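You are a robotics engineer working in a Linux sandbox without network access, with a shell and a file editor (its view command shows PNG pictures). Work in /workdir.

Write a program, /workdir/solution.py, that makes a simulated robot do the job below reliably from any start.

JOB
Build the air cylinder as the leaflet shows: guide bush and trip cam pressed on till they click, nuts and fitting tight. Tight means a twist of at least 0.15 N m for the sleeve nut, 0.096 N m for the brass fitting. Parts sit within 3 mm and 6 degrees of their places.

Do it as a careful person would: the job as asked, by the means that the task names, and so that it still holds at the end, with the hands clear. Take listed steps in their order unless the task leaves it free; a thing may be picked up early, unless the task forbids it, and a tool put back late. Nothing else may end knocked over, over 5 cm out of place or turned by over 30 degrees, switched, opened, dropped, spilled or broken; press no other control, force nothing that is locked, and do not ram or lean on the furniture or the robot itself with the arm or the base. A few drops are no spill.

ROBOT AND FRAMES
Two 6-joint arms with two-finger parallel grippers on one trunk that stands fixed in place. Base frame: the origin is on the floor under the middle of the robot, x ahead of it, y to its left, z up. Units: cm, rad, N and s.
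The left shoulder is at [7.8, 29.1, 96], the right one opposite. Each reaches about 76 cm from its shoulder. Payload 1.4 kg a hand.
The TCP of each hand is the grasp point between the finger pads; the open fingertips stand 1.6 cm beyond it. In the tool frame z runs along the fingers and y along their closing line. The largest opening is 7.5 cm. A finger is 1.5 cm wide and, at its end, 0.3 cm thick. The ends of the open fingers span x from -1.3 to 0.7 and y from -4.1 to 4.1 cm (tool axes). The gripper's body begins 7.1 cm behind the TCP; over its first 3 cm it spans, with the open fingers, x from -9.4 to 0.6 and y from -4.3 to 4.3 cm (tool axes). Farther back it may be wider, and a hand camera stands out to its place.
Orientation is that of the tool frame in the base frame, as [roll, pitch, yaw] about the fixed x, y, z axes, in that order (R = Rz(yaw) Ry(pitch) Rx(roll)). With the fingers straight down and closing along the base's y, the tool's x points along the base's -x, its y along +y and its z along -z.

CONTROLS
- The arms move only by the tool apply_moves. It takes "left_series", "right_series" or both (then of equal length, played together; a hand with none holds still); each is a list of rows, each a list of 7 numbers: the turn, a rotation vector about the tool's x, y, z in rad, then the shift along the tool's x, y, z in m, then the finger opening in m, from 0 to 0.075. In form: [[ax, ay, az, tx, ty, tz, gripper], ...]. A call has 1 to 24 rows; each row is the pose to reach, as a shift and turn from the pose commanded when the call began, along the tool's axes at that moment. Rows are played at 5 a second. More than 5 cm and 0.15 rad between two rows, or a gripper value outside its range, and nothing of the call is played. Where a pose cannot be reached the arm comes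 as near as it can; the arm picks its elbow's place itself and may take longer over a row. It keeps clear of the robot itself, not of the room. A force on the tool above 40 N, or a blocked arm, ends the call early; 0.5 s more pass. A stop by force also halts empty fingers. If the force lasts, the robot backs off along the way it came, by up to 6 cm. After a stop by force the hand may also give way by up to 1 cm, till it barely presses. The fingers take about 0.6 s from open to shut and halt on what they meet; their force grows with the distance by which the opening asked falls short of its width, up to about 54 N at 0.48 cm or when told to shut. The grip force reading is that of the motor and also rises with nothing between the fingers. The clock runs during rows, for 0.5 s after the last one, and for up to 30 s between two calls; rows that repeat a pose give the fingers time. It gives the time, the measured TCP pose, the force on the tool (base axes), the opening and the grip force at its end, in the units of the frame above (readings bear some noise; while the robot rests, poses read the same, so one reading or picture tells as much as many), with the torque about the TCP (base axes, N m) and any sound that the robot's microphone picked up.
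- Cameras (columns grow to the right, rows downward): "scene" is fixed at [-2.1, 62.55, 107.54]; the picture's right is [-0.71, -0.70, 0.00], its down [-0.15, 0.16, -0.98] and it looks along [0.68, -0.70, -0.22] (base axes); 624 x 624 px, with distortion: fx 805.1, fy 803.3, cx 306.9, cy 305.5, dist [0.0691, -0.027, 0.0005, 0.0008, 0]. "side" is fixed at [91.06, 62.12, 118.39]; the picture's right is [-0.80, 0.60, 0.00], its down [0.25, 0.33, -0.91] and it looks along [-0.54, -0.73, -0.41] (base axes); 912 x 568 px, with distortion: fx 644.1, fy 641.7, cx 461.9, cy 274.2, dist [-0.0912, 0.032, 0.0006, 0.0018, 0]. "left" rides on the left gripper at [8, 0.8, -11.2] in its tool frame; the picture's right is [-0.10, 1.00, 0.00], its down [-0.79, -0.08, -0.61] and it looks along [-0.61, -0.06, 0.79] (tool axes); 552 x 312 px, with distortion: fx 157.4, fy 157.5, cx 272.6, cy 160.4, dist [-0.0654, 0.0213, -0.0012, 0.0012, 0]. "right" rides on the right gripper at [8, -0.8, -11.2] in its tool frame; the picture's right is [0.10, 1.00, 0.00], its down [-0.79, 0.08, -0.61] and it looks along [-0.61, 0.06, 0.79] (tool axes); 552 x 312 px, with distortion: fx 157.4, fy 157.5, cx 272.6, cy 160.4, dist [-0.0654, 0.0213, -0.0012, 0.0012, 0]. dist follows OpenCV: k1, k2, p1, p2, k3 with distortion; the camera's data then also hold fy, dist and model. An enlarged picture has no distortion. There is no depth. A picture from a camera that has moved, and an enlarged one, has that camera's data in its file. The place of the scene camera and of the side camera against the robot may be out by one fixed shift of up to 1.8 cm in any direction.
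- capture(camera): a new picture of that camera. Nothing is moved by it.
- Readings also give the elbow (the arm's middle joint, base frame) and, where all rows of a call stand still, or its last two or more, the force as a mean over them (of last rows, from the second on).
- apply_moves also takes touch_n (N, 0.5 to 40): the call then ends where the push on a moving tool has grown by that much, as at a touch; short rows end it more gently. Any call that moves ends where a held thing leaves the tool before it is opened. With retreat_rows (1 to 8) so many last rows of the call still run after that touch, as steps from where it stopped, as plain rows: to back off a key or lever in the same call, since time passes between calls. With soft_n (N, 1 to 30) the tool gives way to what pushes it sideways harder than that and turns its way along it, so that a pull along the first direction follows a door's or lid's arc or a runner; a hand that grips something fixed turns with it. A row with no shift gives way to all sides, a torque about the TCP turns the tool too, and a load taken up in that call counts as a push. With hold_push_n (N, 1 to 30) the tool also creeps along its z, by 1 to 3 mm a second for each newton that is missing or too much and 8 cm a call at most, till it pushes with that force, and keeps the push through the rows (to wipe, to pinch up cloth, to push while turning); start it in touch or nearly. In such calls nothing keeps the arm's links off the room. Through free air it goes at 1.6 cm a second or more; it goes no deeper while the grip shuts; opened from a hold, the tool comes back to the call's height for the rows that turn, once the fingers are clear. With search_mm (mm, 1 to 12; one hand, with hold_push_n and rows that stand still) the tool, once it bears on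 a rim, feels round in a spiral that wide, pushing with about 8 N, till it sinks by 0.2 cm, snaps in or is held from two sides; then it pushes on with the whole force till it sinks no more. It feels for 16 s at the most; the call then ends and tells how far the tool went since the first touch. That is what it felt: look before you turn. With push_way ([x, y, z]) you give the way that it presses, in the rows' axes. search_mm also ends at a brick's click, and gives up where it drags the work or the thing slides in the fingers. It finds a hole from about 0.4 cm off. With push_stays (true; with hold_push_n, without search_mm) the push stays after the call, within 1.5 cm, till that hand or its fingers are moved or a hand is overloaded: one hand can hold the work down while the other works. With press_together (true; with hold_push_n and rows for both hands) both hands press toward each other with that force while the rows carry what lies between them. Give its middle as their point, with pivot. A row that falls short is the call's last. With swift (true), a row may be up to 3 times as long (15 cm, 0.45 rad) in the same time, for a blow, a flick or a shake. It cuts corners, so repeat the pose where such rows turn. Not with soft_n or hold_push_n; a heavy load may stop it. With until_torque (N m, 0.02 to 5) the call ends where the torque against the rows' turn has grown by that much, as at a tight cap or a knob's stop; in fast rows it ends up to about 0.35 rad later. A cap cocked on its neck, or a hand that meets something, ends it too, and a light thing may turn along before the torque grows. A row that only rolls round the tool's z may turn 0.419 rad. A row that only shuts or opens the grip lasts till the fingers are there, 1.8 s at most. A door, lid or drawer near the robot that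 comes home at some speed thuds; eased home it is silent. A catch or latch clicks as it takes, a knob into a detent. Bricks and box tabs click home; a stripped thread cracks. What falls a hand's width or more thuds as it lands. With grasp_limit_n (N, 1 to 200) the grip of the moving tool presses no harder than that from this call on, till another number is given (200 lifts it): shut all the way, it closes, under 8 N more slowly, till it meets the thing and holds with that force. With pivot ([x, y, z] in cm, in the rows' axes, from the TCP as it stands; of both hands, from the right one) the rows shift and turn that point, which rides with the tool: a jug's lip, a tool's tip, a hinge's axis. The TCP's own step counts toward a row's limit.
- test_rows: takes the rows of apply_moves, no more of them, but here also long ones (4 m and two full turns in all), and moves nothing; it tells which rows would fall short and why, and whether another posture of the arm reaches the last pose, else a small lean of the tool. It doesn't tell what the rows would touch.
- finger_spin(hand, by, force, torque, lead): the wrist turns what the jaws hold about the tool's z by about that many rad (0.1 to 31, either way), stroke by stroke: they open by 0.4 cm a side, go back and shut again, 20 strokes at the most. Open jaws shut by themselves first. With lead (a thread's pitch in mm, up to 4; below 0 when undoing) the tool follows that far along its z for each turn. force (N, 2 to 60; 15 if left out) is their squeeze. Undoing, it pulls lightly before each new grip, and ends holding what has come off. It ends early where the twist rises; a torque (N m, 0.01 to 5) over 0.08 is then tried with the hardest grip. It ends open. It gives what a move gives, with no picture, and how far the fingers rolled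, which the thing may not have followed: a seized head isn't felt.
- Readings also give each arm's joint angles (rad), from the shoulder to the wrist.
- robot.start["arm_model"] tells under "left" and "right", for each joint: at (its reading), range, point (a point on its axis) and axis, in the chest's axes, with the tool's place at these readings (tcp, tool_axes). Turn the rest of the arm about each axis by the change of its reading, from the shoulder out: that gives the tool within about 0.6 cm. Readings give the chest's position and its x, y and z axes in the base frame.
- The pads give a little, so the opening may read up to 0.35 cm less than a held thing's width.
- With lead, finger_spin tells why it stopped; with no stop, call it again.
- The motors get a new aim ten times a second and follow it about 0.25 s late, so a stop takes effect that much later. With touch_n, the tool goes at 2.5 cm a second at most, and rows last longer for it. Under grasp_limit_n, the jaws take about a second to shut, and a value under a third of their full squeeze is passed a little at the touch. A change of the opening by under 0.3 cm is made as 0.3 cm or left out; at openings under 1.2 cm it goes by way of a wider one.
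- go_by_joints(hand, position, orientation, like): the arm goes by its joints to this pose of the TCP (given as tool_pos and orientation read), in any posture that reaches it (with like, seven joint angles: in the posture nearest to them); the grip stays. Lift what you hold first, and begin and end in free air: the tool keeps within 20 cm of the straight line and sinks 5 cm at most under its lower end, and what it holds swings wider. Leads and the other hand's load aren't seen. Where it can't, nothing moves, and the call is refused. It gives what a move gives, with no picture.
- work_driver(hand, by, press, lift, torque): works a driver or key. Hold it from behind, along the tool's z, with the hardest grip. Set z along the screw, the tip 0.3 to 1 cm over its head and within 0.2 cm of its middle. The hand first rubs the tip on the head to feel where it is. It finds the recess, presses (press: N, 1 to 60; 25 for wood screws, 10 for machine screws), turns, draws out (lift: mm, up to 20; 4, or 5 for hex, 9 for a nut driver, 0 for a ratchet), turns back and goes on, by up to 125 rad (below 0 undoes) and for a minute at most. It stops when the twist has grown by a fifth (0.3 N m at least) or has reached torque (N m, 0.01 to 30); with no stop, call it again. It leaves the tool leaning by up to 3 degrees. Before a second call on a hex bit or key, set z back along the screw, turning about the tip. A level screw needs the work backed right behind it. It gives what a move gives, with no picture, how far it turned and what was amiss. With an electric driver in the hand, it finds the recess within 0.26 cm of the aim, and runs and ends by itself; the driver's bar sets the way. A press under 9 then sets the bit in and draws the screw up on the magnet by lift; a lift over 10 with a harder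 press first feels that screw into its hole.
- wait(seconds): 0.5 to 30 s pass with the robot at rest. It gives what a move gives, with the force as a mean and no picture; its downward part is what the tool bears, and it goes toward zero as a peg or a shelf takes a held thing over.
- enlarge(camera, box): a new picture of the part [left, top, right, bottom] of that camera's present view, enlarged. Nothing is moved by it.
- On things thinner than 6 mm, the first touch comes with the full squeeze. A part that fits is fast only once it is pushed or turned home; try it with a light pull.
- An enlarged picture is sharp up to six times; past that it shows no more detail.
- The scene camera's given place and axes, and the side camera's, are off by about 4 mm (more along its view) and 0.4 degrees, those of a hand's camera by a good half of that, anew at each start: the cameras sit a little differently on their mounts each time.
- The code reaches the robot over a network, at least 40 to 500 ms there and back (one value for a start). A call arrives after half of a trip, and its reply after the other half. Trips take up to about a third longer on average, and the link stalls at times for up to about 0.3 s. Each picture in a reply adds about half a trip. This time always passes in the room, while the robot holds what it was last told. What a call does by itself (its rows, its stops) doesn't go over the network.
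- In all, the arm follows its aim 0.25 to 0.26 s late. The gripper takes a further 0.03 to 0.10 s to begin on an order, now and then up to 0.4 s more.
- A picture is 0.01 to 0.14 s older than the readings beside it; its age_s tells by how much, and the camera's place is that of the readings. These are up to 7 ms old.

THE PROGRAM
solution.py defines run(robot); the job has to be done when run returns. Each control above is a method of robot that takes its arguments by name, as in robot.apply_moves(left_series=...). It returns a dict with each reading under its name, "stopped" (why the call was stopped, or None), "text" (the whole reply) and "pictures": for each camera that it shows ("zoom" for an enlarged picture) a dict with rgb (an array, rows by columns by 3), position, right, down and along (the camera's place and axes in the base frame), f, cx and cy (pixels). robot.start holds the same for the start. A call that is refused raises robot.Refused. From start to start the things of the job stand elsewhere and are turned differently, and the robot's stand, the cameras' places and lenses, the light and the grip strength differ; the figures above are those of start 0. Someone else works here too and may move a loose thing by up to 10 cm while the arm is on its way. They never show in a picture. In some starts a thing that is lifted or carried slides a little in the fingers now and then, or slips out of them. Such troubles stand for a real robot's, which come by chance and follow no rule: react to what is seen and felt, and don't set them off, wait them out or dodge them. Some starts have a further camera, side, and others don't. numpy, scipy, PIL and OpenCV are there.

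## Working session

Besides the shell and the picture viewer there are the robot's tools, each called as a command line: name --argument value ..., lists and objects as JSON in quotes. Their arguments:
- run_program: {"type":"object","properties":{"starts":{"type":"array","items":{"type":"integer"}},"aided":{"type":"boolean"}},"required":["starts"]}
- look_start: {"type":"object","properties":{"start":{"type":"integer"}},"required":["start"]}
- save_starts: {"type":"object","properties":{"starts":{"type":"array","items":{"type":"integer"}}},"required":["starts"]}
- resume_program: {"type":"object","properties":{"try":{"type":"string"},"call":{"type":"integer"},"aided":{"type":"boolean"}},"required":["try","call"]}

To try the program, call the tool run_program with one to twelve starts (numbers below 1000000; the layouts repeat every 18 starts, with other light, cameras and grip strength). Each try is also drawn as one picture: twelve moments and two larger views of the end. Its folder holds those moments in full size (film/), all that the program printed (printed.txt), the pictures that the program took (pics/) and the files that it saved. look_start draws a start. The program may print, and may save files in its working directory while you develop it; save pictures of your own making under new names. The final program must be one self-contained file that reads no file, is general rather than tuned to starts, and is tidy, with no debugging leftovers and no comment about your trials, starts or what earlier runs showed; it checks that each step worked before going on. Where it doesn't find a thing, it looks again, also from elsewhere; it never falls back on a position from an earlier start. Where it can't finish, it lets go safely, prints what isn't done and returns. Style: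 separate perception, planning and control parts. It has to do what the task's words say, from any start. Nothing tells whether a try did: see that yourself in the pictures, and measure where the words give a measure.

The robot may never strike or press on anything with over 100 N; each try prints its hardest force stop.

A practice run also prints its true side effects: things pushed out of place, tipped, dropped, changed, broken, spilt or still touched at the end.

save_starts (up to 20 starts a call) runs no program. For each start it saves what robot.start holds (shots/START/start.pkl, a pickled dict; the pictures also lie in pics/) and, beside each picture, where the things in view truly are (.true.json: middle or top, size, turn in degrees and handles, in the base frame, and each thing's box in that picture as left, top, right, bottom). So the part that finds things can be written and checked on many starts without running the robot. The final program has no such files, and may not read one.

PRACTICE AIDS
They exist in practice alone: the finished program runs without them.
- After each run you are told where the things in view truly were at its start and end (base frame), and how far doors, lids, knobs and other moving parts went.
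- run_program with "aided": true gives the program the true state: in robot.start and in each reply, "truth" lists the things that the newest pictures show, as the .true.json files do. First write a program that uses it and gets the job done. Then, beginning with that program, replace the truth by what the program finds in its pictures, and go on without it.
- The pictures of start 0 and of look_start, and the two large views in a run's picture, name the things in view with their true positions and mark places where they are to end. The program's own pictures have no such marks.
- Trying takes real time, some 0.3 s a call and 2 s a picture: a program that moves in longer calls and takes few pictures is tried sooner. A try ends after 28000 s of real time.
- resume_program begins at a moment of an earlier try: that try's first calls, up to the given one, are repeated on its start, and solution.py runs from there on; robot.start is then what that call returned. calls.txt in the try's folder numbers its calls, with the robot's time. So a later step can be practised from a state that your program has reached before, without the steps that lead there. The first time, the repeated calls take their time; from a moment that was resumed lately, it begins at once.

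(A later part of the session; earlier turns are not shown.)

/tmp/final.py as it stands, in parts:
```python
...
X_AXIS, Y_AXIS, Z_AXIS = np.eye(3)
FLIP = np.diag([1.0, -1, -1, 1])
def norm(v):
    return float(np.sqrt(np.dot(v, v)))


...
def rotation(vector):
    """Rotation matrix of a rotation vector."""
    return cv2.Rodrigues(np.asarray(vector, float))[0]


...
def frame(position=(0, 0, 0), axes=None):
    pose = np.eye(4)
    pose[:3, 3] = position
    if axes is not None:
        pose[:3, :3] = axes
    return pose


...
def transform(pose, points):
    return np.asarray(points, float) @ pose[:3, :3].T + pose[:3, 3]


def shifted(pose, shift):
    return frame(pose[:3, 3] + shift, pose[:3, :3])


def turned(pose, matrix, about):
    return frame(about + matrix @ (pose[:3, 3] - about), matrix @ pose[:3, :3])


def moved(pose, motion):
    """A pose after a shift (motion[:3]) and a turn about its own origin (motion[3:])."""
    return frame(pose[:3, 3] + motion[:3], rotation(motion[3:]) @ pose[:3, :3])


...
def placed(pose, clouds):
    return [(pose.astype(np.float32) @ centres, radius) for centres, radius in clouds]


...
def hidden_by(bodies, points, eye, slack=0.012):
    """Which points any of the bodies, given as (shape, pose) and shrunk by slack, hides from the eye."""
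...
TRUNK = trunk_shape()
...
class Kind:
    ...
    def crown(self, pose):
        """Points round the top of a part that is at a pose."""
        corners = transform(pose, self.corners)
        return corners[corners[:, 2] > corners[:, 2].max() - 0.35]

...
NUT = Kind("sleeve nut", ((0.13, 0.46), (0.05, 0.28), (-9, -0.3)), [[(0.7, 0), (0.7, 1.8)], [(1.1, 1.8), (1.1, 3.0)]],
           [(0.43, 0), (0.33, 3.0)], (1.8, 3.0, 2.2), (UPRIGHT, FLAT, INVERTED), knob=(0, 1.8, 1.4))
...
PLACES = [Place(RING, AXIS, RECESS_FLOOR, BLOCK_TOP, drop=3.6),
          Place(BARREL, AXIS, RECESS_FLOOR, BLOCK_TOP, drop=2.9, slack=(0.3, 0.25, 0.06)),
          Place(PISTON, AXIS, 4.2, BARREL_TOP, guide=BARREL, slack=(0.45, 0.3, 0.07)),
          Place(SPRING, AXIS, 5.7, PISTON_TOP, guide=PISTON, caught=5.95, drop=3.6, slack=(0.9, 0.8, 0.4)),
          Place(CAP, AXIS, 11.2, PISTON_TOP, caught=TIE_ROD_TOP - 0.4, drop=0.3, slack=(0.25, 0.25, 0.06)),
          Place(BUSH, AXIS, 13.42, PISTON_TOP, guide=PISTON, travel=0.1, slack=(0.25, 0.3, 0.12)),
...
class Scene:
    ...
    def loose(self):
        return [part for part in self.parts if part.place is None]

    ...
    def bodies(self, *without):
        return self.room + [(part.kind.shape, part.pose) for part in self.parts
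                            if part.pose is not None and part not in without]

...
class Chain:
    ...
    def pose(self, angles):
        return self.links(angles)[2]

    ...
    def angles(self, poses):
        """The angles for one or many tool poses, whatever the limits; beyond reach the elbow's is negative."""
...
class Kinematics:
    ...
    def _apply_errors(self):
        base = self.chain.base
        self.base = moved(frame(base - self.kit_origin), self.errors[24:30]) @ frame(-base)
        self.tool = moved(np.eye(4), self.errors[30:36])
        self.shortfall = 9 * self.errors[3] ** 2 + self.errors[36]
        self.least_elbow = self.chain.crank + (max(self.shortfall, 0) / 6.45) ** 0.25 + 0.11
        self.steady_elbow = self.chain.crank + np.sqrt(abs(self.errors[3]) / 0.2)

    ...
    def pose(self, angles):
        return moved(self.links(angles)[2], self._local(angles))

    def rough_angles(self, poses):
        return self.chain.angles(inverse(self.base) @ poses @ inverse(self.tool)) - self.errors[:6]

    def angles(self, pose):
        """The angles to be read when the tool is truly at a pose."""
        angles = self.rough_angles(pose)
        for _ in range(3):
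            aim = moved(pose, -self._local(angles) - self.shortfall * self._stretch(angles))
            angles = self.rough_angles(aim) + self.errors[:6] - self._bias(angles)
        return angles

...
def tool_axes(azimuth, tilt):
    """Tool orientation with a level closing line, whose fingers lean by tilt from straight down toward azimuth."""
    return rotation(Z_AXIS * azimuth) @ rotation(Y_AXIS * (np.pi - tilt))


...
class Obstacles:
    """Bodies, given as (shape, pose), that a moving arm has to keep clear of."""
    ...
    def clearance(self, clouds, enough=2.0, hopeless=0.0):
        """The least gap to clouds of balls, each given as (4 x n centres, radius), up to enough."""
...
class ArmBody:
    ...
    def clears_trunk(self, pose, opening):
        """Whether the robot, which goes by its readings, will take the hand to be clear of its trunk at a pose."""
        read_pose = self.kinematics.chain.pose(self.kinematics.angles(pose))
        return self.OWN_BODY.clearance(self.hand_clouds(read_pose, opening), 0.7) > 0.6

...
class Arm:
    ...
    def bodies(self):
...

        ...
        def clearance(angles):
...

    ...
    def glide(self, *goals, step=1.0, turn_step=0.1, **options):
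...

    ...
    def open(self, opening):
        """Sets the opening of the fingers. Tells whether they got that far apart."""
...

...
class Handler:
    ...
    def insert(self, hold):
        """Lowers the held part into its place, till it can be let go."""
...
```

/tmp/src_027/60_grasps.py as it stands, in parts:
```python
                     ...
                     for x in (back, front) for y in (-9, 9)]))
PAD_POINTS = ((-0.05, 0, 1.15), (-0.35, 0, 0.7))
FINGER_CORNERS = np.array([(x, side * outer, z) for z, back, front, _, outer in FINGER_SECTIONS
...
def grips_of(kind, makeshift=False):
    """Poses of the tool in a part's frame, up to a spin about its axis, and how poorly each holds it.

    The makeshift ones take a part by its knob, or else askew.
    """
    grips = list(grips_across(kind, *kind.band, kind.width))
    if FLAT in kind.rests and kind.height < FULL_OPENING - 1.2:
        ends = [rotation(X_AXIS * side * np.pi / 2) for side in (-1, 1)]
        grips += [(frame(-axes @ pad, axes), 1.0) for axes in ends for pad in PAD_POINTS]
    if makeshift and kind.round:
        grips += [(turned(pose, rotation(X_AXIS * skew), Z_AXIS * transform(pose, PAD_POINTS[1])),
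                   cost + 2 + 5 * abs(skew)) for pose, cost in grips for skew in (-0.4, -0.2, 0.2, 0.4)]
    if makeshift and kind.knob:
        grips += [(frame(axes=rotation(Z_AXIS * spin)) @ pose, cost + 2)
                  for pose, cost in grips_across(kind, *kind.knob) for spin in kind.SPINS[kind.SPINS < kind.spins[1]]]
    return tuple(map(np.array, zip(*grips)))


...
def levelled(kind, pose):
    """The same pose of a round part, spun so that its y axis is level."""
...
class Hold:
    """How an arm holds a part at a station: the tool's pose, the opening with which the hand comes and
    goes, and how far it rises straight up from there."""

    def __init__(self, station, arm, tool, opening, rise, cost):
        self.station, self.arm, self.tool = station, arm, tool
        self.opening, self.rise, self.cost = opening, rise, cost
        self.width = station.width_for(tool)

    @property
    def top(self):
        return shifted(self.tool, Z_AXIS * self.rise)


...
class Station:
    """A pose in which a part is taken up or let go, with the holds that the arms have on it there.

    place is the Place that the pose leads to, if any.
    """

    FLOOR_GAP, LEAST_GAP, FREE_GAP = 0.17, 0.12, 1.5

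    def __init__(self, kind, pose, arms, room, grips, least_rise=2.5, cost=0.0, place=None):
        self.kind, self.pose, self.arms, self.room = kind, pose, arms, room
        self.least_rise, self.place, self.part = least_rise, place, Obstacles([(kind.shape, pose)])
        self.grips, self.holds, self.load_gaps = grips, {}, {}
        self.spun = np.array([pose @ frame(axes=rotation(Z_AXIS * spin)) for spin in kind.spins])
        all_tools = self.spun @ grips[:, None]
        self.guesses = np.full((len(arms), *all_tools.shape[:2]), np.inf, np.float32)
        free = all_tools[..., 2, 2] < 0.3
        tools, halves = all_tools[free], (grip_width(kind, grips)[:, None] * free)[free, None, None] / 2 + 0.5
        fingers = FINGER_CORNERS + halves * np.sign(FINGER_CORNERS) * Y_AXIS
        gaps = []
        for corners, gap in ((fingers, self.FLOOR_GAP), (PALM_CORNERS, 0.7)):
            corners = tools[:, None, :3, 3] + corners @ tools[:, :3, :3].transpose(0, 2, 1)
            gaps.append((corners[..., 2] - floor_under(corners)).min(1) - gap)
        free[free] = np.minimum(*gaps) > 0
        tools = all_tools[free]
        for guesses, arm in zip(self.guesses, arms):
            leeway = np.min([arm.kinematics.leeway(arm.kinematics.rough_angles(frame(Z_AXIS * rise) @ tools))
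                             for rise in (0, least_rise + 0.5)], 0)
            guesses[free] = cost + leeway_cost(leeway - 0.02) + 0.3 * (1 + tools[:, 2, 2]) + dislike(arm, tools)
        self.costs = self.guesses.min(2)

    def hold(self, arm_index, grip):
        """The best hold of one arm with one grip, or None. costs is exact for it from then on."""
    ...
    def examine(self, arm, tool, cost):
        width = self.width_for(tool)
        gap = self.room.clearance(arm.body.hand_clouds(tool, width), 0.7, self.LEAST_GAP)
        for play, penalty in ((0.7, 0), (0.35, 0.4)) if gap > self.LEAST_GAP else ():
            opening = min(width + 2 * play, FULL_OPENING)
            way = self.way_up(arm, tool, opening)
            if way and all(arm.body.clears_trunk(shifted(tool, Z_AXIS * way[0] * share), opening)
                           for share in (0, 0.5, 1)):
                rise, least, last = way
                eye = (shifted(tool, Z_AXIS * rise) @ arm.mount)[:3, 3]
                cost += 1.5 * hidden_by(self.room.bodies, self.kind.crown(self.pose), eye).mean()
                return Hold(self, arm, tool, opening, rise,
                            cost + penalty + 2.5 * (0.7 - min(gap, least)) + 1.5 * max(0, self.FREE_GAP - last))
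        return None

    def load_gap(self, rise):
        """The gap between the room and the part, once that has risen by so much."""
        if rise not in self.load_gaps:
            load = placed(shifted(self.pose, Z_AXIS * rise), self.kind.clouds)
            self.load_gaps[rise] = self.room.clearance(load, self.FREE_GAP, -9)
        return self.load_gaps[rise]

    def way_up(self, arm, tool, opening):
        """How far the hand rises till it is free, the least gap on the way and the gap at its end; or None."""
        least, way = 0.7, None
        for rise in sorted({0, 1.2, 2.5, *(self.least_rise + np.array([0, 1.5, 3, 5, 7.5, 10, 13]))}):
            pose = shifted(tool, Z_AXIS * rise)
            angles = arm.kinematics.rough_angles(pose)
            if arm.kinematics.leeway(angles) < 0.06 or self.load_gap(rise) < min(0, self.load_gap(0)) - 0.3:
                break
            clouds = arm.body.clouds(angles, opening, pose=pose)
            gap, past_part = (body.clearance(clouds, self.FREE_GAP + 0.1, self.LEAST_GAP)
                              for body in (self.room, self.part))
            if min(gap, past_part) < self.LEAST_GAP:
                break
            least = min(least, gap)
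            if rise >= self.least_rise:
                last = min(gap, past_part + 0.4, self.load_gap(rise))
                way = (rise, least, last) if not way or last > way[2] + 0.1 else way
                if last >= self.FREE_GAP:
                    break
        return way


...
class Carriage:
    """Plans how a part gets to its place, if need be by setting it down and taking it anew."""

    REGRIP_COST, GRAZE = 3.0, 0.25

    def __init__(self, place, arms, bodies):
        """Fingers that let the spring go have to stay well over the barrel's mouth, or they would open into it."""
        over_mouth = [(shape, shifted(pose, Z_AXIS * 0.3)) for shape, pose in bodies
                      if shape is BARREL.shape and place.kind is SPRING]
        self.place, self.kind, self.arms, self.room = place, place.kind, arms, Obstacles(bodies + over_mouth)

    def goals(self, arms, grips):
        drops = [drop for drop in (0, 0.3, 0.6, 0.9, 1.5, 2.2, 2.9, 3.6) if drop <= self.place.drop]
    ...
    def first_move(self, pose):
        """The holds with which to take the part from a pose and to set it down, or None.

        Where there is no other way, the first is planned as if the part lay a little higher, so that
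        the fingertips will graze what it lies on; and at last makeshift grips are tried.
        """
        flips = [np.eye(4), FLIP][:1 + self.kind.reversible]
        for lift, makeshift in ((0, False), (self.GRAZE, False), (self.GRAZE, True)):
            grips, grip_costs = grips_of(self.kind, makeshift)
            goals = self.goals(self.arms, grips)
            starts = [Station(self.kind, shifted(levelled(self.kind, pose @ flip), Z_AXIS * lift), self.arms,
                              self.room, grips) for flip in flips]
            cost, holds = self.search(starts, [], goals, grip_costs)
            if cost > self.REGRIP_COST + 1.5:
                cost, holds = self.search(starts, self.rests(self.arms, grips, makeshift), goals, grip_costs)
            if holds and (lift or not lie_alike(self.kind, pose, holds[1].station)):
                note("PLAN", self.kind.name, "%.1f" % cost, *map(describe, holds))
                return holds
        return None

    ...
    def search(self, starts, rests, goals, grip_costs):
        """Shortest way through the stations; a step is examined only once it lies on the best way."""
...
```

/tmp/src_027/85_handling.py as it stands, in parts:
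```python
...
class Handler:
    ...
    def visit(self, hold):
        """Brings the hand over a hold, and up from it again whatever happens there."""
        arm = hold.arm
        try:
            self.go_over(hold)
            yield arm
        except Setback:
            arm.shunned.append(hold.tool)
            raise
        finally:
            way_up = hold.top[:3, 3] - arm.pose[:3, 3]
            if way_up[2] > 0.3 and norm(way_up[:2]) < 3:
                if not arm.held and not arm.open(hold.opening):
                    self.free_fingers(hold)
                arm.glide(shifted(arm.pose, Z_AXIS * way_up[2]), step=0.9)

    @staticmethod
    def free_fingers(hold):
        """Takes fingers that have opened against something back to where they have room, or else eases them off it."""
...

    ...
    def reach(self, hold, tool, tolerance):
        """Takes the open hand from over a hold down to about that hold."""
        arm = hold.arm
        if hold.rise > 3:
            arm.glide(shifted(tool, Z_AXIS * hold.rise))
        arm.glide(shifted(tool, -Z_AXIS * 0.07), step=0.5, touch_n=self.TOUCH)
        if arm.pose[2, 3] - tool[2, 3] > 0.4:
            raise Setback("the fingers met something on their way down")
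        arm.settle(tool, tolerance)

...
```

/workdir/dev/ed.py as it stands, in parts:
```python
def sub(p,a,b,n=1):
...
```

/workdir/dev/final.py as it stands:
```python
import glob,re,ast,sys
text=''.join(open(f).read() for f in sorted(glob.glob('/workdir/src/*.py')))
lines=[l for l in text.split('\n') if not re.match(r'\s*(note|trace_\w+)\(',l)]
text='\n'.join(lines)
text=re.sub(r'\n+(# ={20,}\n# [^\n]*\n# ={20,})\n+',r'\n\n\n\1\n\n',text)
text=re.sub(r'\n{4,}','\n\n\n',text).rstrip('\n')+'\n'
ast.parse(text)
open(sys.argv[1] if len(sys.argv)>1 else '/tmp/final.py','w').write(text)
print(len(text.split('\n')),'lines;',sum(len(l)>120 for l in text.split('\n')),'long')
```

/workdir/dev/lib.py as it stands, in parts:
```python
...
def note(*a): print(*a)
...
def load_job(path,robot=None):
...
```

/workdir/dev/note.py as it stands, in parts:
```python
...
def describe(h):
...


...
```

```bash
cd /workdir && grep -h "PLAN" runs/026_start91/log.txt runs/023_start1/log.txt runs/*_start19/log.txt 2>/dev/null | grep "at \[-2[01]\.\|at \[-19\." | cut -c1-200; ls -d runs/*_start1 runs/*_start19 runs/*_start37 runs/*_start55 2>/dev/null; sed -n 76,145p src/55_paths.py
```

```text
 465   56 #56 PLAN buffer ring 2.5 [r t17 l-47 r2 c0.0 at [-20.3  17.9   0.4]] [r t47 l-47 r12 c2.1 at [0.  0.  4.6]]
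1250  362 #259 PLAN front cap 5.0 [l t18 l-30 r2 c1.4 at [-20.4  26.    1.4]] [l t29 l-30 r2 c0.0 at [-5.5 18.   1.6]]
3833 1362 #753 PLAN sleeve nut 8.6 [r t18 l0 r16 c1.2 at [-21.3   2.5   0.5]] [r t11 l0 r4 c0.1 at [-14.5 -22.5   1.1]]
6088 2240 #1199 PLAN trip cam 4.2 [r t8 l-30 r16 c1.5 at [-21.4  -9.2   0.7]] [r t29 l-30 r2 c1.9 at [ 0.   0.  16.9]]
 279   56 #56 PLAN buffer ring 2.3 [r t17 l-47 r2 c0.0 at [-20.3  17.9   0.4]] [r t47 l-47 r12 c2.3 at [0.  0.  4.6]]
 600  296 #200 PLAN front cap 4.5 [l t8 l-20 r2 c1.3 at [-20.4  26.    1.4]] [l t19 l-20 r2 c0.0 at [ 3.5 18.   1.6]]
2027  980 #558 PLAN sleeve nut 5.0 [l t15 l-172 r16 c0.7 at [-21.3   2.5   0.2]] [l t0 l176 r4 c0.1 at [ 2.  24.   1.1]]
2048  998 #567 PLAN sleeve nut 5.1 [r t15 l-177 r16 c0.7 at [-21.4   2.5   0.2]] [r t0 l-180 r4 c0.1 at [-14.5 -22.5   1.1]]
3946 1709 #929 PLAN trip cam 2.7 [r t8 l-30 r16 c0.0 at [-21.4  -9.2   0.7]] [r t29 l-30 r2 c1.9 at [ 0.   0.  16.9]]
runs/008_start19
runs/009_start19
runs/023_start1
        shape = Shape()
        for limb in self.limbs(*self.kinematics.links(angles)[:2]):
            shape.add_limb(*limb)
        return [(shape, np.eye(4))]


class PathFinder:
    """Finds a way through joint space that keeps well clear, but for where it starts and ends."""

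    LEVERS, MARGIN = np.array([55, 55, 45, 26, 19, 14]), 2.5

    def __init__(self, clearance, low, high, start, goal):
        self.clearance, self.low, self.high, self.ends = clearance, low, high, np.array([start, goal])
        self.end_gaps = np.array([clearance(start), clearance(goal)])
        self.random, self.caution = np.random.default_rng(0), 1.0

    def length(self, a, b):
        return np.linalg.norm((b - a) * self.LEVERS, axis=-1)

    def margin(self, angles):
        least = np.minimum(self.end_gaps - 0.05, 0.8 * self.caution * self.end_gaps)
        return min(self.caution * self.MARGIN, *(least + 0.08 * self.caution * self.length(self.ends, angles)))

    def reach(self, a, b):
        """The share of the straight way from a to b that is free."""
        length, done, share = self.length(a, b) + 1e-6, 0.0, 0.0
        while True:
            angles = a + (b - a) * share
            gap, margin = self.clearance(angles), self.margin(angles)
            if gap < margin:
                return done
            if share == 1:
                return 1.0
            done, share = share, min(1.0, share + max(0.6, gap - 0.6 * margin) / length)

    def path(self):
        """Corners of the way, or None."""
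        for self.caution in (1.0, 0.6, 0.35):
            corners = self._explore(*self.ends)
            if corners is not None:
                return self._shorten(corners)
        return None

    def _explore(self, start, goal):
        if self.reach(start, goal) == 1:
            return [start, goal]
        trees = [[[start]], [[goal]]]
        for attempt in range(200):
            spread = min(0.25 + 0.01 * attempt, 1.0)
            aim = start + (goal - start) * self.random.uniform() + self.random.normal(size=6) * spread
            aim, ends = np.clip(aim - [0, 0.25, 0, 0, 0, 0], self.low, self.high), [None, None]
            for index in (attempt % 2, 1 - attempt % 2):
                branch = trees[index][int(np.argmin(self.length(np.array([b[-1] for b in trees[index]]), aim)))]
                share = self.reach(branch[-1], aim)
                aim = branch[-1] + (aim - branch[-1]) * share
                ends[index] = branch + [aim]
                if share > 0:
                    trees[index].append(ends[index])
            if share == 1:
                return ends[0] + ends[1][-2::-1]
        return None

    def _shorten(self, corners):
        for _ in range(3):
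            points = [corners[0]] + [p for a, b in zip(corners, corners[1:]) for p in ((a + b) / 2, b)]
            corners, index = [points[-1]], len(points) - 1
            while index > 0:
                index = next(i for i in range(index) if i == index - 1 or self.reach(points[i], points[index]) == 1)
                corners.append(points[index])
        return corners[::-1]
```

```bash
cd /workdir && sed -n '/^class Kinematics/,$p' src/50_kinematics.py
```

```text
class Kinematics:
    """Where an arm's tool truly is in the kit frame, learnt from what the hand's camera sees.

    Each joint has four errors: an offset, a sag under the hand's weight, a play that this weight takes
    up, and a fault of scale. Then come a shift and turn of the arm's base and of the tool, and a shortfall
    that grows as the elbow straightens, the more so the larger the wrist's offset is. What the last sighting
    leaves unexplained is kept as a local correction that fades with the distance from that posture.

    The arm is of no use with its elbow straighter than least_elbow, and short of steady_elbow it
    strays while it grips something fixed.
    """

    SPREADS = np.r_[0.02, 0.02, 0.02, 0.07, 0.05, 0.04, 0, 2e-4, 2e-4, 1e-3, 1e-3, 1e-3, 0, 0, 0, 0.005, 0.005, 0.005,
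                    [0.01] * 6, 2.5, 2.5, 1.5, 0.006, 0.012, 0.012, 0.1, 0.1, 0.1, 0.003, 0.003, 0.003, 0.015]
    SLACK = np.diag(np.r_[[0.05] * 3, [0.002] * 3] ** 2)
    HAND_CENTRE, USUAL_ANGLES, FADE = (-3.5, 0, -12), (0, 0.5, 1.3, 1.0, 0, 0), 0.6

    def __init__(self, chain, kit_origin):
        self.chain, self.kit_origin = chain, kit_origin
        self.errors, self.covariance = np.zeros_like(self.SPREADS), np.diag(self.SPREADS ** 2)
        self.sightings = []
        self.local_angles, self.local_error = np.zeros(6), np.zeros(6)
        self._apply_errors()

    def _apply_errors(self):
        base = self.chain.base
        self.base = moved(frame(base - self.kit_origin), self.errors[24:30]) @ frame(-base)
        self.tool = moved(np.eye(4), self.errors[30:36])
        self.shortfall = 9 * self.errors[3] ** 2 + self.errors[36]
        self.least_elbow = self.chain.crank + (max(self.shortfall, 0) / 6.45) ** 0.25 + 0.11
        self.steady_elbow = self.chain.crank + np.sqrt(abs(self.errors[3]) / 0.2)

    def _factors(self, angles):
        """What the joints' errors are multiplied by in a posture."""
        points, axes, pose = self.chain.links(angles)
        arms = transform(pose, self.HAND_CENTRE) - points
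        levers = axes[:, 1] * arms[:, 0] - axes[:, 0] * arms[:, 1]
        return np.concatenate([np.ones(6), levers, np.tanh(levers), angles - self.USUAL_ANGLES])

    def _bias(self, angles):
        return (self.errors[:24] * self._factors(angles)).reshape(4, 6).sum(0)

    def _stretch(self, angles):
        """What the shortfall is multiplied by in a posture, as a motion of the tool."""
        bend = max(angles[2] - self.chain.crank, 0.28)
        lean = angles[1] + bend / 2
        return -np.r_[np.sin(lean) * heading(angles[0]) + np.cos(lean) * Z_AXIS, 0, 0, 0] / bend ** 2

    def _local(self, angles):
        return self.local_error * np.exp(-np.sum((angles - self.local_angles) ** 2) / self.FADE ** 2)

    def links(self, angles):
        """As Chain.links, for read angles, in the kit frame."""
        points, axes, pose = self.chain.links(angles + self._bias(angles))
        pose = shifted(self.base @ pose @ self.tool, self.shortfall * self._stretch(angles)[:3])
        return transform(self.base, points), axes @ self.base[:3, :3].T, pose

    def pose(self, angles):
        return moved(self.links(angles)[2], self._local(angles))

    def rough_angles(self, poses):
        return self.chain.angles(inverse(self.base) @ poses @ inverse(self.tool)) - self.errors[:6]

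    def angles(self, pose):
        """The angles to be read when the tool is truly at a pose."""
        angles = self.rough_angles(pose)
        for _ in range(3):
            aim = moved(pose, -self._local(angles) - self.shortfall * self._stretch(angles))
            angles = self.rough_angles(aim) + self.errors[:6] - self._bias(angles)
        return angles

    def leeway(self, angles):
        return np.min([self.chain.leeway(angles), self.chain.leeway(angles + self.errors[:6]) + 0.02,
                       angles[..., 2] - self.least_elbow], 0)

    def _jacobian(self, angles):
        points, axes, pose = self.links(angles)
        joints = np.c_[np.cross(axes, pose[:3, 3] - points), axes].T
        base = np.eye(6)
        base[:3, 3:] = -cross_matrix(pose[:3, 3] - points[0])
        return pose, np.c_[np.tile(joints, 4) * self._factors(angles), base, np.kron(np.eye(2), pose[:3, :3]),
                           self._stretch(angles)]

    def uncertainty(self, angles):
        jacobian = self._jacobian(angles)[1]
        return jacobian @ self.covariance @ jacobian.T + self.SLACK

    def learn(self, angles, pose, covariance):
        """Takes in that the tool was seen at a pose while the joints read these angles."""
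        others = [seen for seen in self.sightings if np.abs(seen[0] - angles).max() > 0.08]
        self.sightings = others[-50:] + [(angles, pose, np.linalg.inv(covariance + self.SLACK))]
        for _ in range(3 if len(self.sightings) < 4 else 1):
            information, pull = np.eye(len(self.errors)), -self.errors / np.maximum(self.SPREADS, 1e-9)
            for seen_angles, seen_pose, weight in self.sightings:
                expected, jacobian = self._jacobian(seen_angles)
                jacobian, miss = jacobian * self.SPREADS, difference(seen_pose, expected)
                weight = weight / max(1.0, np.sqrt(miss @ weight @ miss / 50)) if len(self.sightings) > 5 else weight
                information += jacobian.T @ weight @ jacobian
                pull += jacobian.T @ weight @ miss
            self.errors = self.errors + self.SPREADS * np.linalg.solve(information, pull)
            self.covariance = np.linalg.inv(information) * np.outer(self.SPREADS, self.SPREADS)
            self._apply_errors()
        self.local_angles, self.local_error = angles, difference(pose, self.links(angles)[2])


def tool_axes(azimuth, tilt):
    """Tool orientation with a level closing line, whose fingers lean by tilt from straight down toward azimuth."""
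    return rotation(Z_AXIS * azimuth) @ rotation(Y_AXIS * (np.pi - tilt))
```

```bash
cd /workdir && export OMP_NUM_THREADS=1 OPENBLAS_NUM_THREADS=1; cat > /tmp/ed28.py <<'E'
exec(open('/workdir/dev/ed.py').read())
sub('src/60_grasps.py','''            way = self.way_up(arm, tool, opening)
            if way and all(arm.body.clears_trunk(shifted(tool, Z_AXIS * way[0] * share), opening)
                           for share in (0, 0.5, 1)):
                rise, least, last = way
                eye = (shifted(tool, Z_AXIS * rise) @ arm.mount)[:3, 3]
                cost += 1.5 * hidden_by(self.room.bodies, self.kind.crown(self.pose), eye).mean()
                return Hold(self, arm, tool, opening, rise,
                            cost + penalty + 2.5 * (0.7 - min(gap, least)) + 1.5 * max(0, self.FREE_GAP - last))
        return None
''','''            for rank, (rise, least, last) in enumerate(self.ways_up(arm, tool, opening)):
                if all(arm.body.clears_trunk(shifted(tool, Z_AXIS * rise * share), opening) for share in (0, 0.5, 1)):
                    eye = (shifted(tool, Z_AXIS * rise) @ arm.mount)[:3, 3]
                    cost += 1.5 * (hidden_by(self.room.bodies, self.kind.crown(self.pose), eye).mean() + bool(rank))
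                    return Hold(self, arm, tool, opening, rise,
                                cost + penalty + 2.5 * (0.7 - min(gap, least)) + 1.5 * max(0, self.FREE_GAP - last))
        return None
''')
sub('src/60_grasps.py','''    def way_up(self, arm, tool, opening):
        """How far the hand rises till it is free, the least gap on the way and the gap at its end; or None."""
        least, way = 0.7, None
''','''    def ways_up(self, arm, tool, opening):
        """How far the hand may rise, each with the least gap on the way and the gap at its end; the freest first."""
        least, ways = 0.7, []
''')
sub('src/60_grasps.py','''                way = (rise, least, last) if not way or last > way[2] + 0.1 else way
                if last >= self.FREE_GAP:
                    break
        return way
''','''                if not ways or last > ways[0][2] + 0.1:
                    ways.insert(0, (rise, least, last))
                if last >= self.FREE_GAP:
                    break
        return ways
''')
sub('src/60_grasps.py','''    The makeshift ones take a part by its knob, or else askew.''','''    The makeshift ones take a part by its knob, askew, or at a spin between the usual ones.''')
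sub('src/60_grasps.py','''        grips += [(turned(pose, rotation(X_AXIS * skew), Z_AXIS * transform(pose, PAD_POINTS[1])),
                   cost + 2 + 5 * abs(skew)) for pose, cost in grips for skew in (-0.4, -0.2, 0.2, 0.4)]
''','''        between = [(frame(axes=rotation(Z_AXIS * kind.SPINS[1] / 2)) @ pose, cost + 0.5) for pose, cost in grips]
        grips += [(turned(pose, rotation(X_AXIS * skew), Z_AXIS * transform(pose, PAD_POINTS[1])),
                   cost + 2 + 5 * abs(skew)) for pose, cost in grips for skew in (-0.4, -0.2, 0.2, 0.4)] + between
''')
E
grep -n "way_up(" src/*.py; python3 /tmp/ed28.py; python3 dev/final.py /tmp/final_028.py
cat > /tmp/mc.py <<'E'
exec(open('/workdir/dev/lib.py').read())
if sys.argv[1]=='old': exec(open('/tmp/src_027/60_grasps.py').read())
import re
src=open('/workdir/dev/note.py').read(); exec(re.search(r'def describe.*?(?=\ndef )',src,re.S).group(0))
job=load_job('/workdir/runs/026_start91/state_13_753.pkl')[0]
sc=job.scene; part=min((p for p in sc.loose() if p.kind is NUT),key=lambda p:p.pose[0,3]); place=[p for p in PLACES if p.kind is NUT][2]
arms=job.rig.arms; rng=np.random.default_rng(1); base_room=list(sc.room); E0=[a.kinematics.errors.copy() for a in arms]
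def first(pose):
    car=Carriage(place,arms,sc.bodies(part))
    for k,(lift,mk) in enumerate(((0,False),(.25,False),(.25,True))):
        grips,gc=grips_of(NUT,mk); st=Station(NUT,shifted(levelled(NUT,pose),Z_AXIS*lift),arms,car.room,grips)
        H=[(h.cost+gc[g],h) for a,g in np.argwhere(np.isfinite(st.costs)) for h in [st.hold(a,g)] if h]
        if H: return k,len(H),describe(min(H,key=lambda x:x[0])[1])
    return 'NONE',
for i in range(40):
    for a,e in zip(arms,E0):
        k=a.kinematics; k.errors=e.copy(); k.errors[:24]=rng.normal(size=24)*k.SPREADS[:24]*0.7; k.errors[24:27]=(e[24:27]*0+[-0.2,-1.0,-0.75])*0+e[24:27]; k.local_error=np.zeros(6); k._apply_errors()
    t=rng.normal(size=3)*0.12; sc.room=[(s,shifted(p,t)) if s is TRUNK else (s,p) for s,p in base_room]
    print(i,*first(moved(part.pose,rng.normal(size=6)*[.06,.06,.02,0,0,.03])),flush=True)
E
(timeout 200 python3 /tmp/mc.py old > /tmp/o1 2>&1 &); timeout 200 python3 /tmp/mc.py new > /tmp/o2 2>&1; sleep 2; paste /tmp/o1 /tmp/o2 | column -t -s$'\t' | cut -c1-150
```

```text
src/60_grasps.py:148:            way = self.way_up(arm, tool, opening)
src/60_grasps.py:165:    def way_up(self, arm, tool, opening):
3021 lines; 0 long
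bash: column: command not found
```

```bash
paste /tmp/o1 /tmp/o2 | cut -c1-150; grep -c NONE /tmp/o1 /tmp/o2
```

```text
0 NONE	0 NONE
1 NONE	1 0 1 [r t15 l168 r2 c4.1 at [-21.2   2.5   0.2]]
2 1 1 [r t15 l-172 r16 c1.0 at [-21.3   2.6   0.5]]	2 0 1 [r t15 l-172 r2 c3.9 at [-21.3   2.6   0.2]]
3 NONE	3 0 1 [r t15 l162 r2 c4.4 at [-21.4   2.5   0.2]]
4 NONE	4 0 2 [l t15 l-156 r2 c4.1 at [-21.3   2.5   0.2]]
5 0 1 [r t15 l-156 r16 c0.7 at [-21.3   2.6   0.2]]	5 0 1 [r t15 l-156 r16 c0.7 at [-21.3   2.6   0.2]]
6 0 1 [l t15 l-177 r16 c1.7 at [-21.4   2.4   0.2]]	6 0 1 [l t15 l-177 r16 c1.7 at [-21.4   2.4   0.2]]
7 0 1 [r t15 l173 r16 c1.1 at [-21.3   2.4   0.2]]	7 0 1 [r t15 l173 r16 c1.1 at [-21.3   2.4   0.2]]
8 0 1 [l t15 l162 r16 c1.0 at [-21.3   2.5   0.2]]	8 0 1 [l t15 l162 r16 c1.0 at [-21.3   2.5   0.2]]
9 0 2 [r t15 l-169 r16 c1.6 at [-21.4   2.5   0.2]]	9 0 2 [r t15 l-169 r16 c1.6 at [-21.4   2.5   0.2]]
10 NONE	10 0 2 [l t15 l-180 r2 c4.0 at [-21.3   2.4   0.2]]
11 NONE	11 NONE
12 NONE	12 NONE
13 0 2 [r t15 l-173 r16 c1.8 at [-21.3   2.5   0.3]]	13 0 2 [r t15 l-173 r16 c1.8 at [-21.3   2.5   0.3]]
14 NONE	14 NONE
15 0 1 [l t15 l-178 r16 c2.2 at [-21.3   2.4   0.2]]	15 0 2 [l t15 l-178 r2 c4.7 at [-21.3   2.4   0.2]]
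16 NONE	16 NONE
17 NONE	17 NONE
18 0 1 [l t15 l-171 r16 c1.4 at [-21.4   2.6   0.2]]	18 0 1 [l t15 l-171 r16 c1.4 at [-21.4   2.6   0.2]]
19 0 2 [r t15 l-168 r16 c1.2 at [-21.3   2.5   0.3]]	19 0 2 [r t15 l-168 r16 c1.2 at [-21.3   2.5   0.3]]
20 0 1 [r t15 l174 r16 c0.8 at [-21.3   2.5   0.2]]	20 0 2 [r t15 l174 r16 c0.8 at [-21.3   2.5   0.2]]
21 0 1 [r t15 l-138 r16 c2.0 at [-21.5   2.4   0.2]]	21 0 1 [r t15 l-138 r16 c2.0 at [-21.5   2.4   0.2]]
22 0 2 [r t15 l-171 r16 c1.8 at [-21.4   2.6   0.2]]	22 0 2 [r t15 l-171 r16 c1.8 at [-21.4   2.6   0.2]]
23 0 1 [r t15 l-157 r16 c1.4 at [-21.3   2.4   0.2]]	23 0 1 [r t15 l-157 r2 c3.9 at [-21.3   2.4   0.2]]
24 NONE	24 NONE
25 0 1 [l t15 l-160 r16 c1.3 at [-21.4   2.5   0.2]]	25 0 2 [l t15 l-160 r16 c1.3 at [-21.4   2.5   0.2]]
26 0 1 [r t15 l-158 r16 c1.6 at [-21.2   2.5   0.2]]	26 0 2 [l t15 l-158 r2 c4.1 at [-21.2   2.5   0.2]]
27 0 1 [l t15 l178 r16 c1.6 at [-21.4   2.4   0.2]]	27 0 1 [l t15 l178 r16 c1.6 at [-21.4   2.4   0.2]]
28 NONE	28 NONE
29 2 1 [r t18 l0 r16 c0.0 at [-21.2   2.6   0.5]]	29 0 1 [r t15 l-170 r2 c3.8 at [-21.2   2.6   0.2]]
30 0 1 [r t15 l-161 r16 c0.8 at [-21.3   2.5   0.3]]	30 0 1 [r t15 l-161 r16 c0.8 at [-21.3   2.5   0.3]]
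31 0 1 [l t15 l-167 r2 c3.7 at [-21.4   2.5   0.2]]	31 0 2 [l t15 l-167 r2 c3.7 at [-21.4   2.5   0.2]]
32 0 1 [r t15 l-178 r16 c1.1 at [-21.3   2.4   0.3]]	32 0 2 [r t15 l-178 r16 c1.1 at [-21.3   2.4   0.3]]
33 NONE	33 0 1 [r t15 l-169 r2 c4.2 at [-21.3   2.5   0.2]]
34 NONE	34 0 2 [l t15 l-156 r2 c4.0 at [-21.3   2.6   0.2]]
35 0 1 [l t15 l-165 r16 c1.4 at [-21.3   2.5   0.2]]	35 0 1 [l t15 l-165 r16 c1.4 at [-21.3   2.5   0.2]]
36 NONE	36 NONE
37 NONE	37 NONE
38 NONE	38 NONE
39 0 2 [l t15 l-166 r16 c1.8 at [-21.5   2.5   0.2]]	39 0 2 [l t15 l-166 r16 c1.8 at [-21.5   2.5   0.2]]
/tmp/o1:17
/tmp/o2:11
```

```bash
cd /workdir && export OMP_NUM_THREADS=1 OPENBLAS_NUM_THREADS=1; cp /tmp/src_027/60_grasps.py src/60_grasps.py; grep -n "Hold(\|Station(\|\.rise\|\.top\b\|load_gap" src/*.py | grep -v "^src/60" ; cat > /tmp/ed28.py <<'E'
exec(open('/workdir/dev/ed.py').read())
F='src/60_grasps.py'
sub(F,'''    goes, and how far it rises straight up from there."""''','''    goes, and how far it rises from there along the station's way."""''')
sub(F,'''        return shifted(self.tool, Z_AXIS * self.rise)''','''        return shifted(self.tool, self.station.way * self.rise)''')
sub(F,'''    place is the Place that the pose leads to, if any.
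''','''    place is the Place that the pose leads to, if any, and way the shift of a leaving hand for each cm that it rises.
''')
sub(F,'''cost=0.0, place=None):
        self.kind, self.pose, self.arms, self.room = kind, pose, arms, room
''','''cost=0.0, place=None, way=Z_AXIS):
        self.kind, self.pose, self.arms, self.room, self.way = kind, pose, arms, room, way
''')
sub(F,'rough_angles(frame(Z_AXIS * rise) @ tools)','rough_angles(frame(way * rise) @ tools)')
sub(F,'clears_trunk(shifted(tool, Z_AXIS * way[0] * share), opening)','clears_trunk(shifted(tool, self.way * way[0] * share), opening)')
sub(F,'eye = (shifted(tool, Z_AXIS * rise) @ arm.mount)','eye = (shifted(tool, self.way * rise) @ arm.mount)')
sub(F,'load = placed(shifted(self.pose, Z_AXIS * rise), self.kind.clouds)','load = placed(shifted(self.pose, self.way * rise), self.kind.clouds)')
sub(F,'''            pose = shifted(tool, Z_AXIS * rise)
            angles''','''            pose = shifted(tool, self.way * rise)
            angles''')
sub(F,'''    The makeshift ones take a part by its knob, or else askew.''','''    The makeshift ones take a part by its knob, askew, or at a spin between the usual ones.''')
sub(F,'''        grips += [(turned(pose, rotation(X_AXIS * skew), Z_AXIS * transform(pose, PAD_POINTS[1])),
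                   cost + 2 + 5 * abs(skew)) for pose, cost in grips for skew in (-0.4, -0.2, 0.2, 0.4)]
''','''        between = [(frame(axes=rotation(Z_AXIS * kind.SPINS[1] / 2)) @ pose, cost + 0.5) for pose, cost in grips]
        grips += [(turned(pose, rotation(X_AXIS * skew), Z_AXIS * transform(pose, PAD_POINTS[1])),
                   cost + 2 + 5 * abs(skew)) for pose, cost in grips for skew in (-0.4, -0.2, 0.2, 0.4)] + between
''')
sub(F,'''    REGRIP_COST, GRAZE = 3.0, 0.25
''','''    REGRIP_COST, GRAZE, AWAY_FROM_TRUNK = 3.0, 0.25, Z_AXIS + 0.6 * X_AXIS
''')
sub(F,'''        Where there is no other way, the first is planned as if the part lay a little higher, so that
        the fingertips will graze what it lies on; and at last makeshift grips are tried.
        """
        flips = [np.eye(4), FLIP][:1 + self.kind.reversible]
        for lift, makeshift in ((0, False), (self.GRAZE, False), (self.GRAZE, True)):
            grips, grip_costs = grips_of(self.kind, makeshift)
            goals = self.goals(self.arms, grips)
            starts = [Station(self.kind, shifted(levelled(self.kind, pose @ flip), Z_AXIS * lift), self.arms,
                              self.room, grips) for flip in flips]
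''','''        Where there is no other way, the first is planned as if the part lay a little higher, so that
        the fingertips will graze what it lies on; and at last makeshift grips are tried. A part that
        lies close under the trunk may be drawn out at a slant.
        """
        flips = [np.eye(4), FLIP][:1 + self.kind.reversible]
        overhung = Obstacles([body for body in self.room.bodies if body[0] is TRUNK]).clearance(
            placed(shifted(pose, Z_AXIS * 7), self.kind.clouds)) < 2
        ways = [(Z_AXIS, 0.0), (self.AWAY_FROM_TRUNK, 1.0)][:1 + overhung]
        for lift, makeshift in ((0, False), (self.GRAZE, False), (self.GRAZE, True)):
            grips, grip_costs = grips_of(self.kind, makeshift)
            goals = self.goals(self.arms, grips)
            starts = [Station(self.kind, shifted(levelled(self.kind, pose @ flip), Z_AXIS * lift), self.arms,
                              self.room, grips, cost=cost, way=way) for flip in flips for way, cost in ways]
''')
F='src/85_handling.py'
sub(F,'''            way_up = hold.top[:3, 3] - arm.pose[:3, 3]
            if way_up[2] > 0.3 and norm(way_up[:2]) < 3:
                if not arm.held and not arm.open(hold.opening):
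                    self.free_fingers(hold)
                arm.glide(shifted(arm.pose, Z_AXIS * way_up[2]), step=0.9)
''','''            way_up = hold.station.way * (hold.top - arm.pose)[2, 3]
            if way_up[2] > 0.3 and norm((hold.top - arm.pose)[:3, 3] - way_up) < 3:
                if not arm.held and not arm.open(hold.opening):
                    self.free_fingers(hold)
                arm.glide(shifted(arm.pose, way_up), step=0.9)
''')
sub(F,'''            arm.glide(shifted(tool, Z_AXIS * hold.rise))''','''            arm.glide(shifted(tool, hold.station.way * hold.rise))''')
E
python3 /tmp/ed28.py; python3 dev/final.py /tmp/final_028.py
python3 - <<'E'
s=open('/tmp/mc.py').read()
s=s.replace("grips,gc=grips_of(NUT,mk); st=Station(NUT,shifted(levelled(NUT,pose),Z_AXIS*lift),arms,car.room,grips)\n        H=[(h.cost+gc[g],h) for a,g","grips,gc=grips_of(NUT,mk); S=[Station(NUT,shifted(levelled(NUT,pose),Z_AXIS*lift),arms,car.room,grips,way=w,cost=c) for w,c in ((Z_AXIS,0),(car.AWAY_FROM_TRUNK,1))]\n        H=[(h.cost+gc[g],h) for st in S for a,g")
s=s.replace("describe(min(H,key=lambda x:x[0])[1])","describe(min(H,key=lambda x:x[0])[1]),min(H,key=lambda x:x[0])[1].station.way[0]")
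open('/tmp/mc2.py','w').write(s)
E
timeout 200 python3 /tmp/mc2.py new > /tmp/o2 2>&1;paste /tmp/o1 /tmp/o2 | cut -c1-150; grep -c NONE /tmp/o1 /tmp/o2
```

```text
src/62_turning.py:14:    holds = cheapest_holds([Station(kind, frame(pose[:3, 3]), arms, Obstacles(bodies), grips)], 4 * np.abs(leans))[1]
src/62_turning.py:53:    seat = Station(kind, place.pose, arms, room, grips, least_rise=height - 0.5)
src/62_turning.py:54:    entry = Station(kind, shifted(place.pose, Z_AXIS * height), arms, room, grips[:1])
src/85_handling.py:28:        self.surveyor.go(hold.arm, hold.arm.kinematics.angles(hold.top), hold.opening)
src/85_handling.py:41:            way_up = hold.top[:3, 3] - arm.pose[:3, 3]
src/85_handling.py:65:        if hold.rise > 3:
src/85_handling.py:66:            arm.glide(shifted(tool, Z_AXIS * hold.rise))
src/85_handling.py:140:            if attempt or hold.rise > mouth + 2.5:
3026 lines; 0 long
0 NONE	0 NONE
1 NONE	1 0 2 [l t15 l168 r4 c1.0 at [-21.2   2.5   0.2]] 0.6
2 1 1 [r t15 l-172 r16 c1.0 at [-21.3   2.6   0.5]]	2 0 1 [r t15 l-172 r2 c2.3 at [-21.3   2.6   0.2]] 0.6
3 NONE	3 0 1 [r t15 l162 r2 c2.9 at [-21.4   2.5   0.2]] 0.6
4 NONE	4 0 2 [l t15 l-156 r6 c1.0 at [-21.3   2.5   0.2]] 0.6
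5 0 1 [r t15 l-156 r16 c0.7 at [-21.3   2.6   0.2]]	5 0 2 [r t15 l-156 r16 c0.7 at [-21.3   2.6   0.2]] 0.0
6 0 1 [l t15 l-177 r16 c1.7 at [-21.4   2.4   0.2]]	6 0 3 [l t15 l-177 r4 c1.4 at [-21.4   2.4   0.2]] 0.6
7 0 1 [r t15 l173 r16 c1.1 at [-21.3   2.4   0.2]]	7 0 3 [r t15 l173 r16 c1.1 at [-21.3   2.4   0.2]] 0.0
8 0 1 [l t15 l162 r16 c1.0 at [-21.3   2.5   0.2]]	8 0 2 [l t15 l162 r4 c1.0 at [-21.3   2.5   0.2]] 0.6
9 0 2 [r t15 l-169 r16 c1.6 at [-21.4   2.5   0.2]]	9 0 4 [r t15 l-169 r16 c1.6 at [-21.4   2.5   0.2]] 0.0
10 NONE	10 0 2 [l t15 l-180 r6 c1.0 at [-21.3   2.4   0.2]] 0.6
11 NONE	11 2 1 [r t22 l-164 r2 c1.0 at [-21.4   2.5   0.5]] 0.6
12 NONE	12 NONE
13 0 2 [r t15 l-173 r16 c1.8 at [-21.3   2.5   0.3]]	13 0 4 [r t15 l-173 r16 c1.8 at [-21.3   2.5   0.3]] 0.0
14 NONE	14 2 2 [r t22 l-165 r2 c1.0 at [-21.5   2.4   0.5]] 0.6
15 0 1 [l t15 l-178 r16 c2.2 at [-21.3   2.4   0.2]]	15 0 3 [l t15 l-178 r4 c1.4 at [-21.3   2.4   0.2]] 0.6
16 NONE	16 NONE
17 NONE	17 NONE
18 0 1 [l t15 l-171 r16 c1.4 at [-21.4   2.6   0.2]]	18 0 2 [l t15 l-171 r4 c1.4 at [-21.4   2.6   0.2]] 0.6
19 0 2 [r t15 l-168 r16 c1.2 at [-21.3   2.5   0.3]]	19 0 4 [r t15 l-168 r16 c1.2 at [-21.3   2.5   0.3]] 0.0
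20 0 1 [r t15 l174 r16 c0.8 at [-21.3   2.5   0.2]]	20 0 3 [r t15 l174 r16 c0.8 at [-21.3   2.5   0.2]] 0.0
21 0 1 [r t15 l-138 r16 c2.0 at [-21.5   2.4   0.2]]	21 0 3 [l t15 l-138 r4 c1.6 at [-21.5   2.4   0.2]] 0.6
22 0 2 [r t15 l-171 r16 c1.8 at [-21.4   2.6   0.2]]	22 0 4 [l t15 l-171 r4 c1.4 at [-21.4   2.6   0.2]] 0.6
23 0 1 [r t15 l-157 r16 c1.4 at [-21.3   2.4   0.2]]	23 0 3 [l t15 l-157 r4 c1.2 at [-21.3   2.4   0.2]] 0.6
24 NONE	24 0 1 [l t15 l-147 r4 c1.6 at [-21.3   2.4   0.2]] 0.6
25 0 1 [l t15 l-160 r16 c1.3 at [-21.4   2.5   0.2]]	25 0 3 [l t15 l-160 r4 c1.2 at [-21.4   2.5   0.2]] 0.6
26 0 1 [r t15 l-158 r16 c1.6 at [-21.2   2.5   0.2]]	26 0 3 [l t15 l-158 r4 c1.2 at [-21.2   2.5   0.2]] 0.6
27 0 1 [l t15 l178 r16 c1.6 at [-21.4   2.4   0.2]]	27 0 2 [l t15 l178 r4 c1.2 at [-21.4   2.4   0.2]] 0.6
28 NONE	28 NONE
29 2 1 [r t18 l0 r16 c0.0 at [-21.2   2.6   0.5]]	29 0 1 [r t15 l-170 r2 c1.6 at [-21.2   2.6   0.2]] 0.6
30 0 1 [r t15 l-161 r16 c0.8 at [-21.3   2.5   0.3]]	30 0 2 [r t15 l-161 r16 c0.8 at [-21.3   2.5   0.3]] 0.0
31 0 1 [l t15 l-167 r2 c3.7 at [-21.4   2.5   0.2]]	31 0 3 [l t15 l-167 r2 c2.7 at [-21.4   2.5   0.2]] 0.6
32 0 1 [r t15 l-178 r16 c1.1 at [-21.3   2.4   0.3]]	32 0 3 [l t15 l-178 r4 c1.0 at [-21.3   2.4   0.3]] 0.6
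33 NONE	33 0 1 [r t15 l-169 r2 c2.5 at [-21.3   2.5   0.2]] 0.6
34 NONE	34 0 2 [l t15 l-156 r4 c1.2 at [-21.3   2.6   0.2]] 0.6
35 0 1 [l t15 l-165 r16 c1.4 at [-21.3   2.5   0.2]]	35 0 2 [l t15 l-165 r4 c1.2 at [-21.3   2.5   0.2]] 0.6
36 NONE	36 0 1 [r t15 l-163 r2 c2.6 at [-21.3   2.4   0.2]] 0.6
37 NONE	37 2 2 [r t22 l-171 r2 c1.1 at [-21.4   2.5   0.5]] 0.6
38 NONE	38 2 2 [r t22 l176 r2 c1.0 at [-21.2   2.4   0.5]] 0.6
39 0 2 [l t15 l-166 r16 c1.8 at [-21.5   2.5   0.2]]	39 0 4 [l t15 l-166 r4 c1.6 at [-21.5   2.5   0.2]] 0.6
/tmp/o1:17
/tmp/o2:5
```

```bash
cd /workdir && export OMP_NUM_THREADS=1 OPENBLAS_NUM_THREADS=1; cat > /tmp/ed29.py <<'E'
exec(open('/workdir/dev/ed.py').read())
F='src/60_grasps.py'
sub(F,'''        grips += [(frame(-axes @ pad, axes), 1.0) for axes in ends for pad in PAD_POINTS]
''','''        pads = [(pad, 1.0) for pad in PAD_POINTS] + [(PAD_EDGE, 1.8)] * makeshift
        grips += [(frame(-axes @ pad, axes), cost) for axes in ends for pad, cost in pads]
''')
sub(F,'''PAD_POINTS = ((-0.05, 0, 1.15), (-0.35, 0, 0.7))''','''PAD_POINTS, PAD_EDGE = ((-0.05, 0, 1.15), (-0.35, 0, 0.7)), (0.35, 0, 1.15)''')
sub(F,'''take a part by its knob, askew, or at a spin between the usual ones.''','''take a part by its knob, askew, with the pads' edge, or at a spin between the usual ones.''')
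E
python3 /tmp/ed29.py; python3 dev/final.py /tmp/final_028.py; timeout 200 python3 /tmp/mc2.py new > /tmp/o2 2>&1; grep -v "^[0-9]* 0 " /tmp/o2; grep -c NONE /tmp/o2
cat > /tmp/off.py <<'E'
exec(open('/workdir/dev/lib.py').read())
# read-minus-true offset of the fingers at the place of this nut, for the calibrations of real runs
for f in sorted(glob.glob('/workdir/runs/026_start9*/state_13_*.pkl')):
    job=load_job(f)[0]; tr=[p for s,p in job.scene.room if s is TRUNK][0]; out=[]
    tool=frame(tr[:3,3]+[17.9+0.3,-1.4,75.0+1.1],tool_axes(np.pi,0.26)); 
    tool=frame(tool[:3,3],rotation(Y_AXIS*0.26)@tool_axes(0,0)) 
    for a in job.rig.arms:
        rp=a.kinematics.chain.pose(a.kinematics.angles(tool)); out.append(transform(rp,[0.5,0,-3])[0]-(transform(tool,[0.5,0,-3])[0]-tr[0,3]))
    print(f.split('/')[-2],np.round(out,2))
job=load_job('/workdir/runs/026_start91/state_13_753.pkl')[0]; rng=np.random.default_rng(1); tr=[p for s,p in job.scene.room if s is TRUNK][0]
tool=frame(tr[:3,3]+[17.9+0.3,-1.4,75.0+1.1],rotation(Y_AXIS*0.26)@tool_axes(0,0)); O=[]
for i in range(40):
    for a in job.rig.arms:
        k=a.kinematics; k.errors[:24]=rng.normal(size=24)*k.SPREADS[:24]*0.7; k.local_error=np.zeros(6); k._apply_errors()
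        rp=k.chain.pose(k.angles(tool)); O.append(transform(rp,[0.5,0,-3])[0]-(transform(tool,[0.5,0,-3])[0]-tr[0,3]))
print('MC',np.mean(O),np.std(O))
E
python3 /tmp/off.py
```

```text
3027 lines; 0 long
0 NONE
11 2 4 [r t22 l-164 r2 c1.0 at [-21.4   2.5   0.5]] 0.6
12 2 2 [r t22 l-177 r2 c1.4 at [-21.3   2.5   0.5]] 0.6
14 2 5 [r t22 l-165 r2 c1.0 at [-21.5   2.4   0.5]] 0.6
16 2 3 [l t15 l-169 r6 c1.5 at [-21.4   2.5   0.5]] 0.6
17 NONE
28 NONE
37 2 7 [r t22 l-171 r2 c1.1 at [-21.4   2.5   0.5]] 0.6
38 2 5 [r t22 l176 r2 c1.0 at [-21.2   2.4   0.5]] 0.6
3
026_start90 [-0.17 -0.06]
026_start91 [-0.45 -0.14]
026_start92 [ 1.08 -0.46]
026_start93 [-0.07 -0.48]
026_start94 [-0.54 -1.27]
026_start95 [-0.67 -0.63]
026_start96 [-0.5  -0.18]
026_start97 [-0.58 -0.13]
026_start98 [ 0.05 -0.29]
026_start99 [ 0.36 -1.42]
MC -0.50397694422506 0.759315115654727
```

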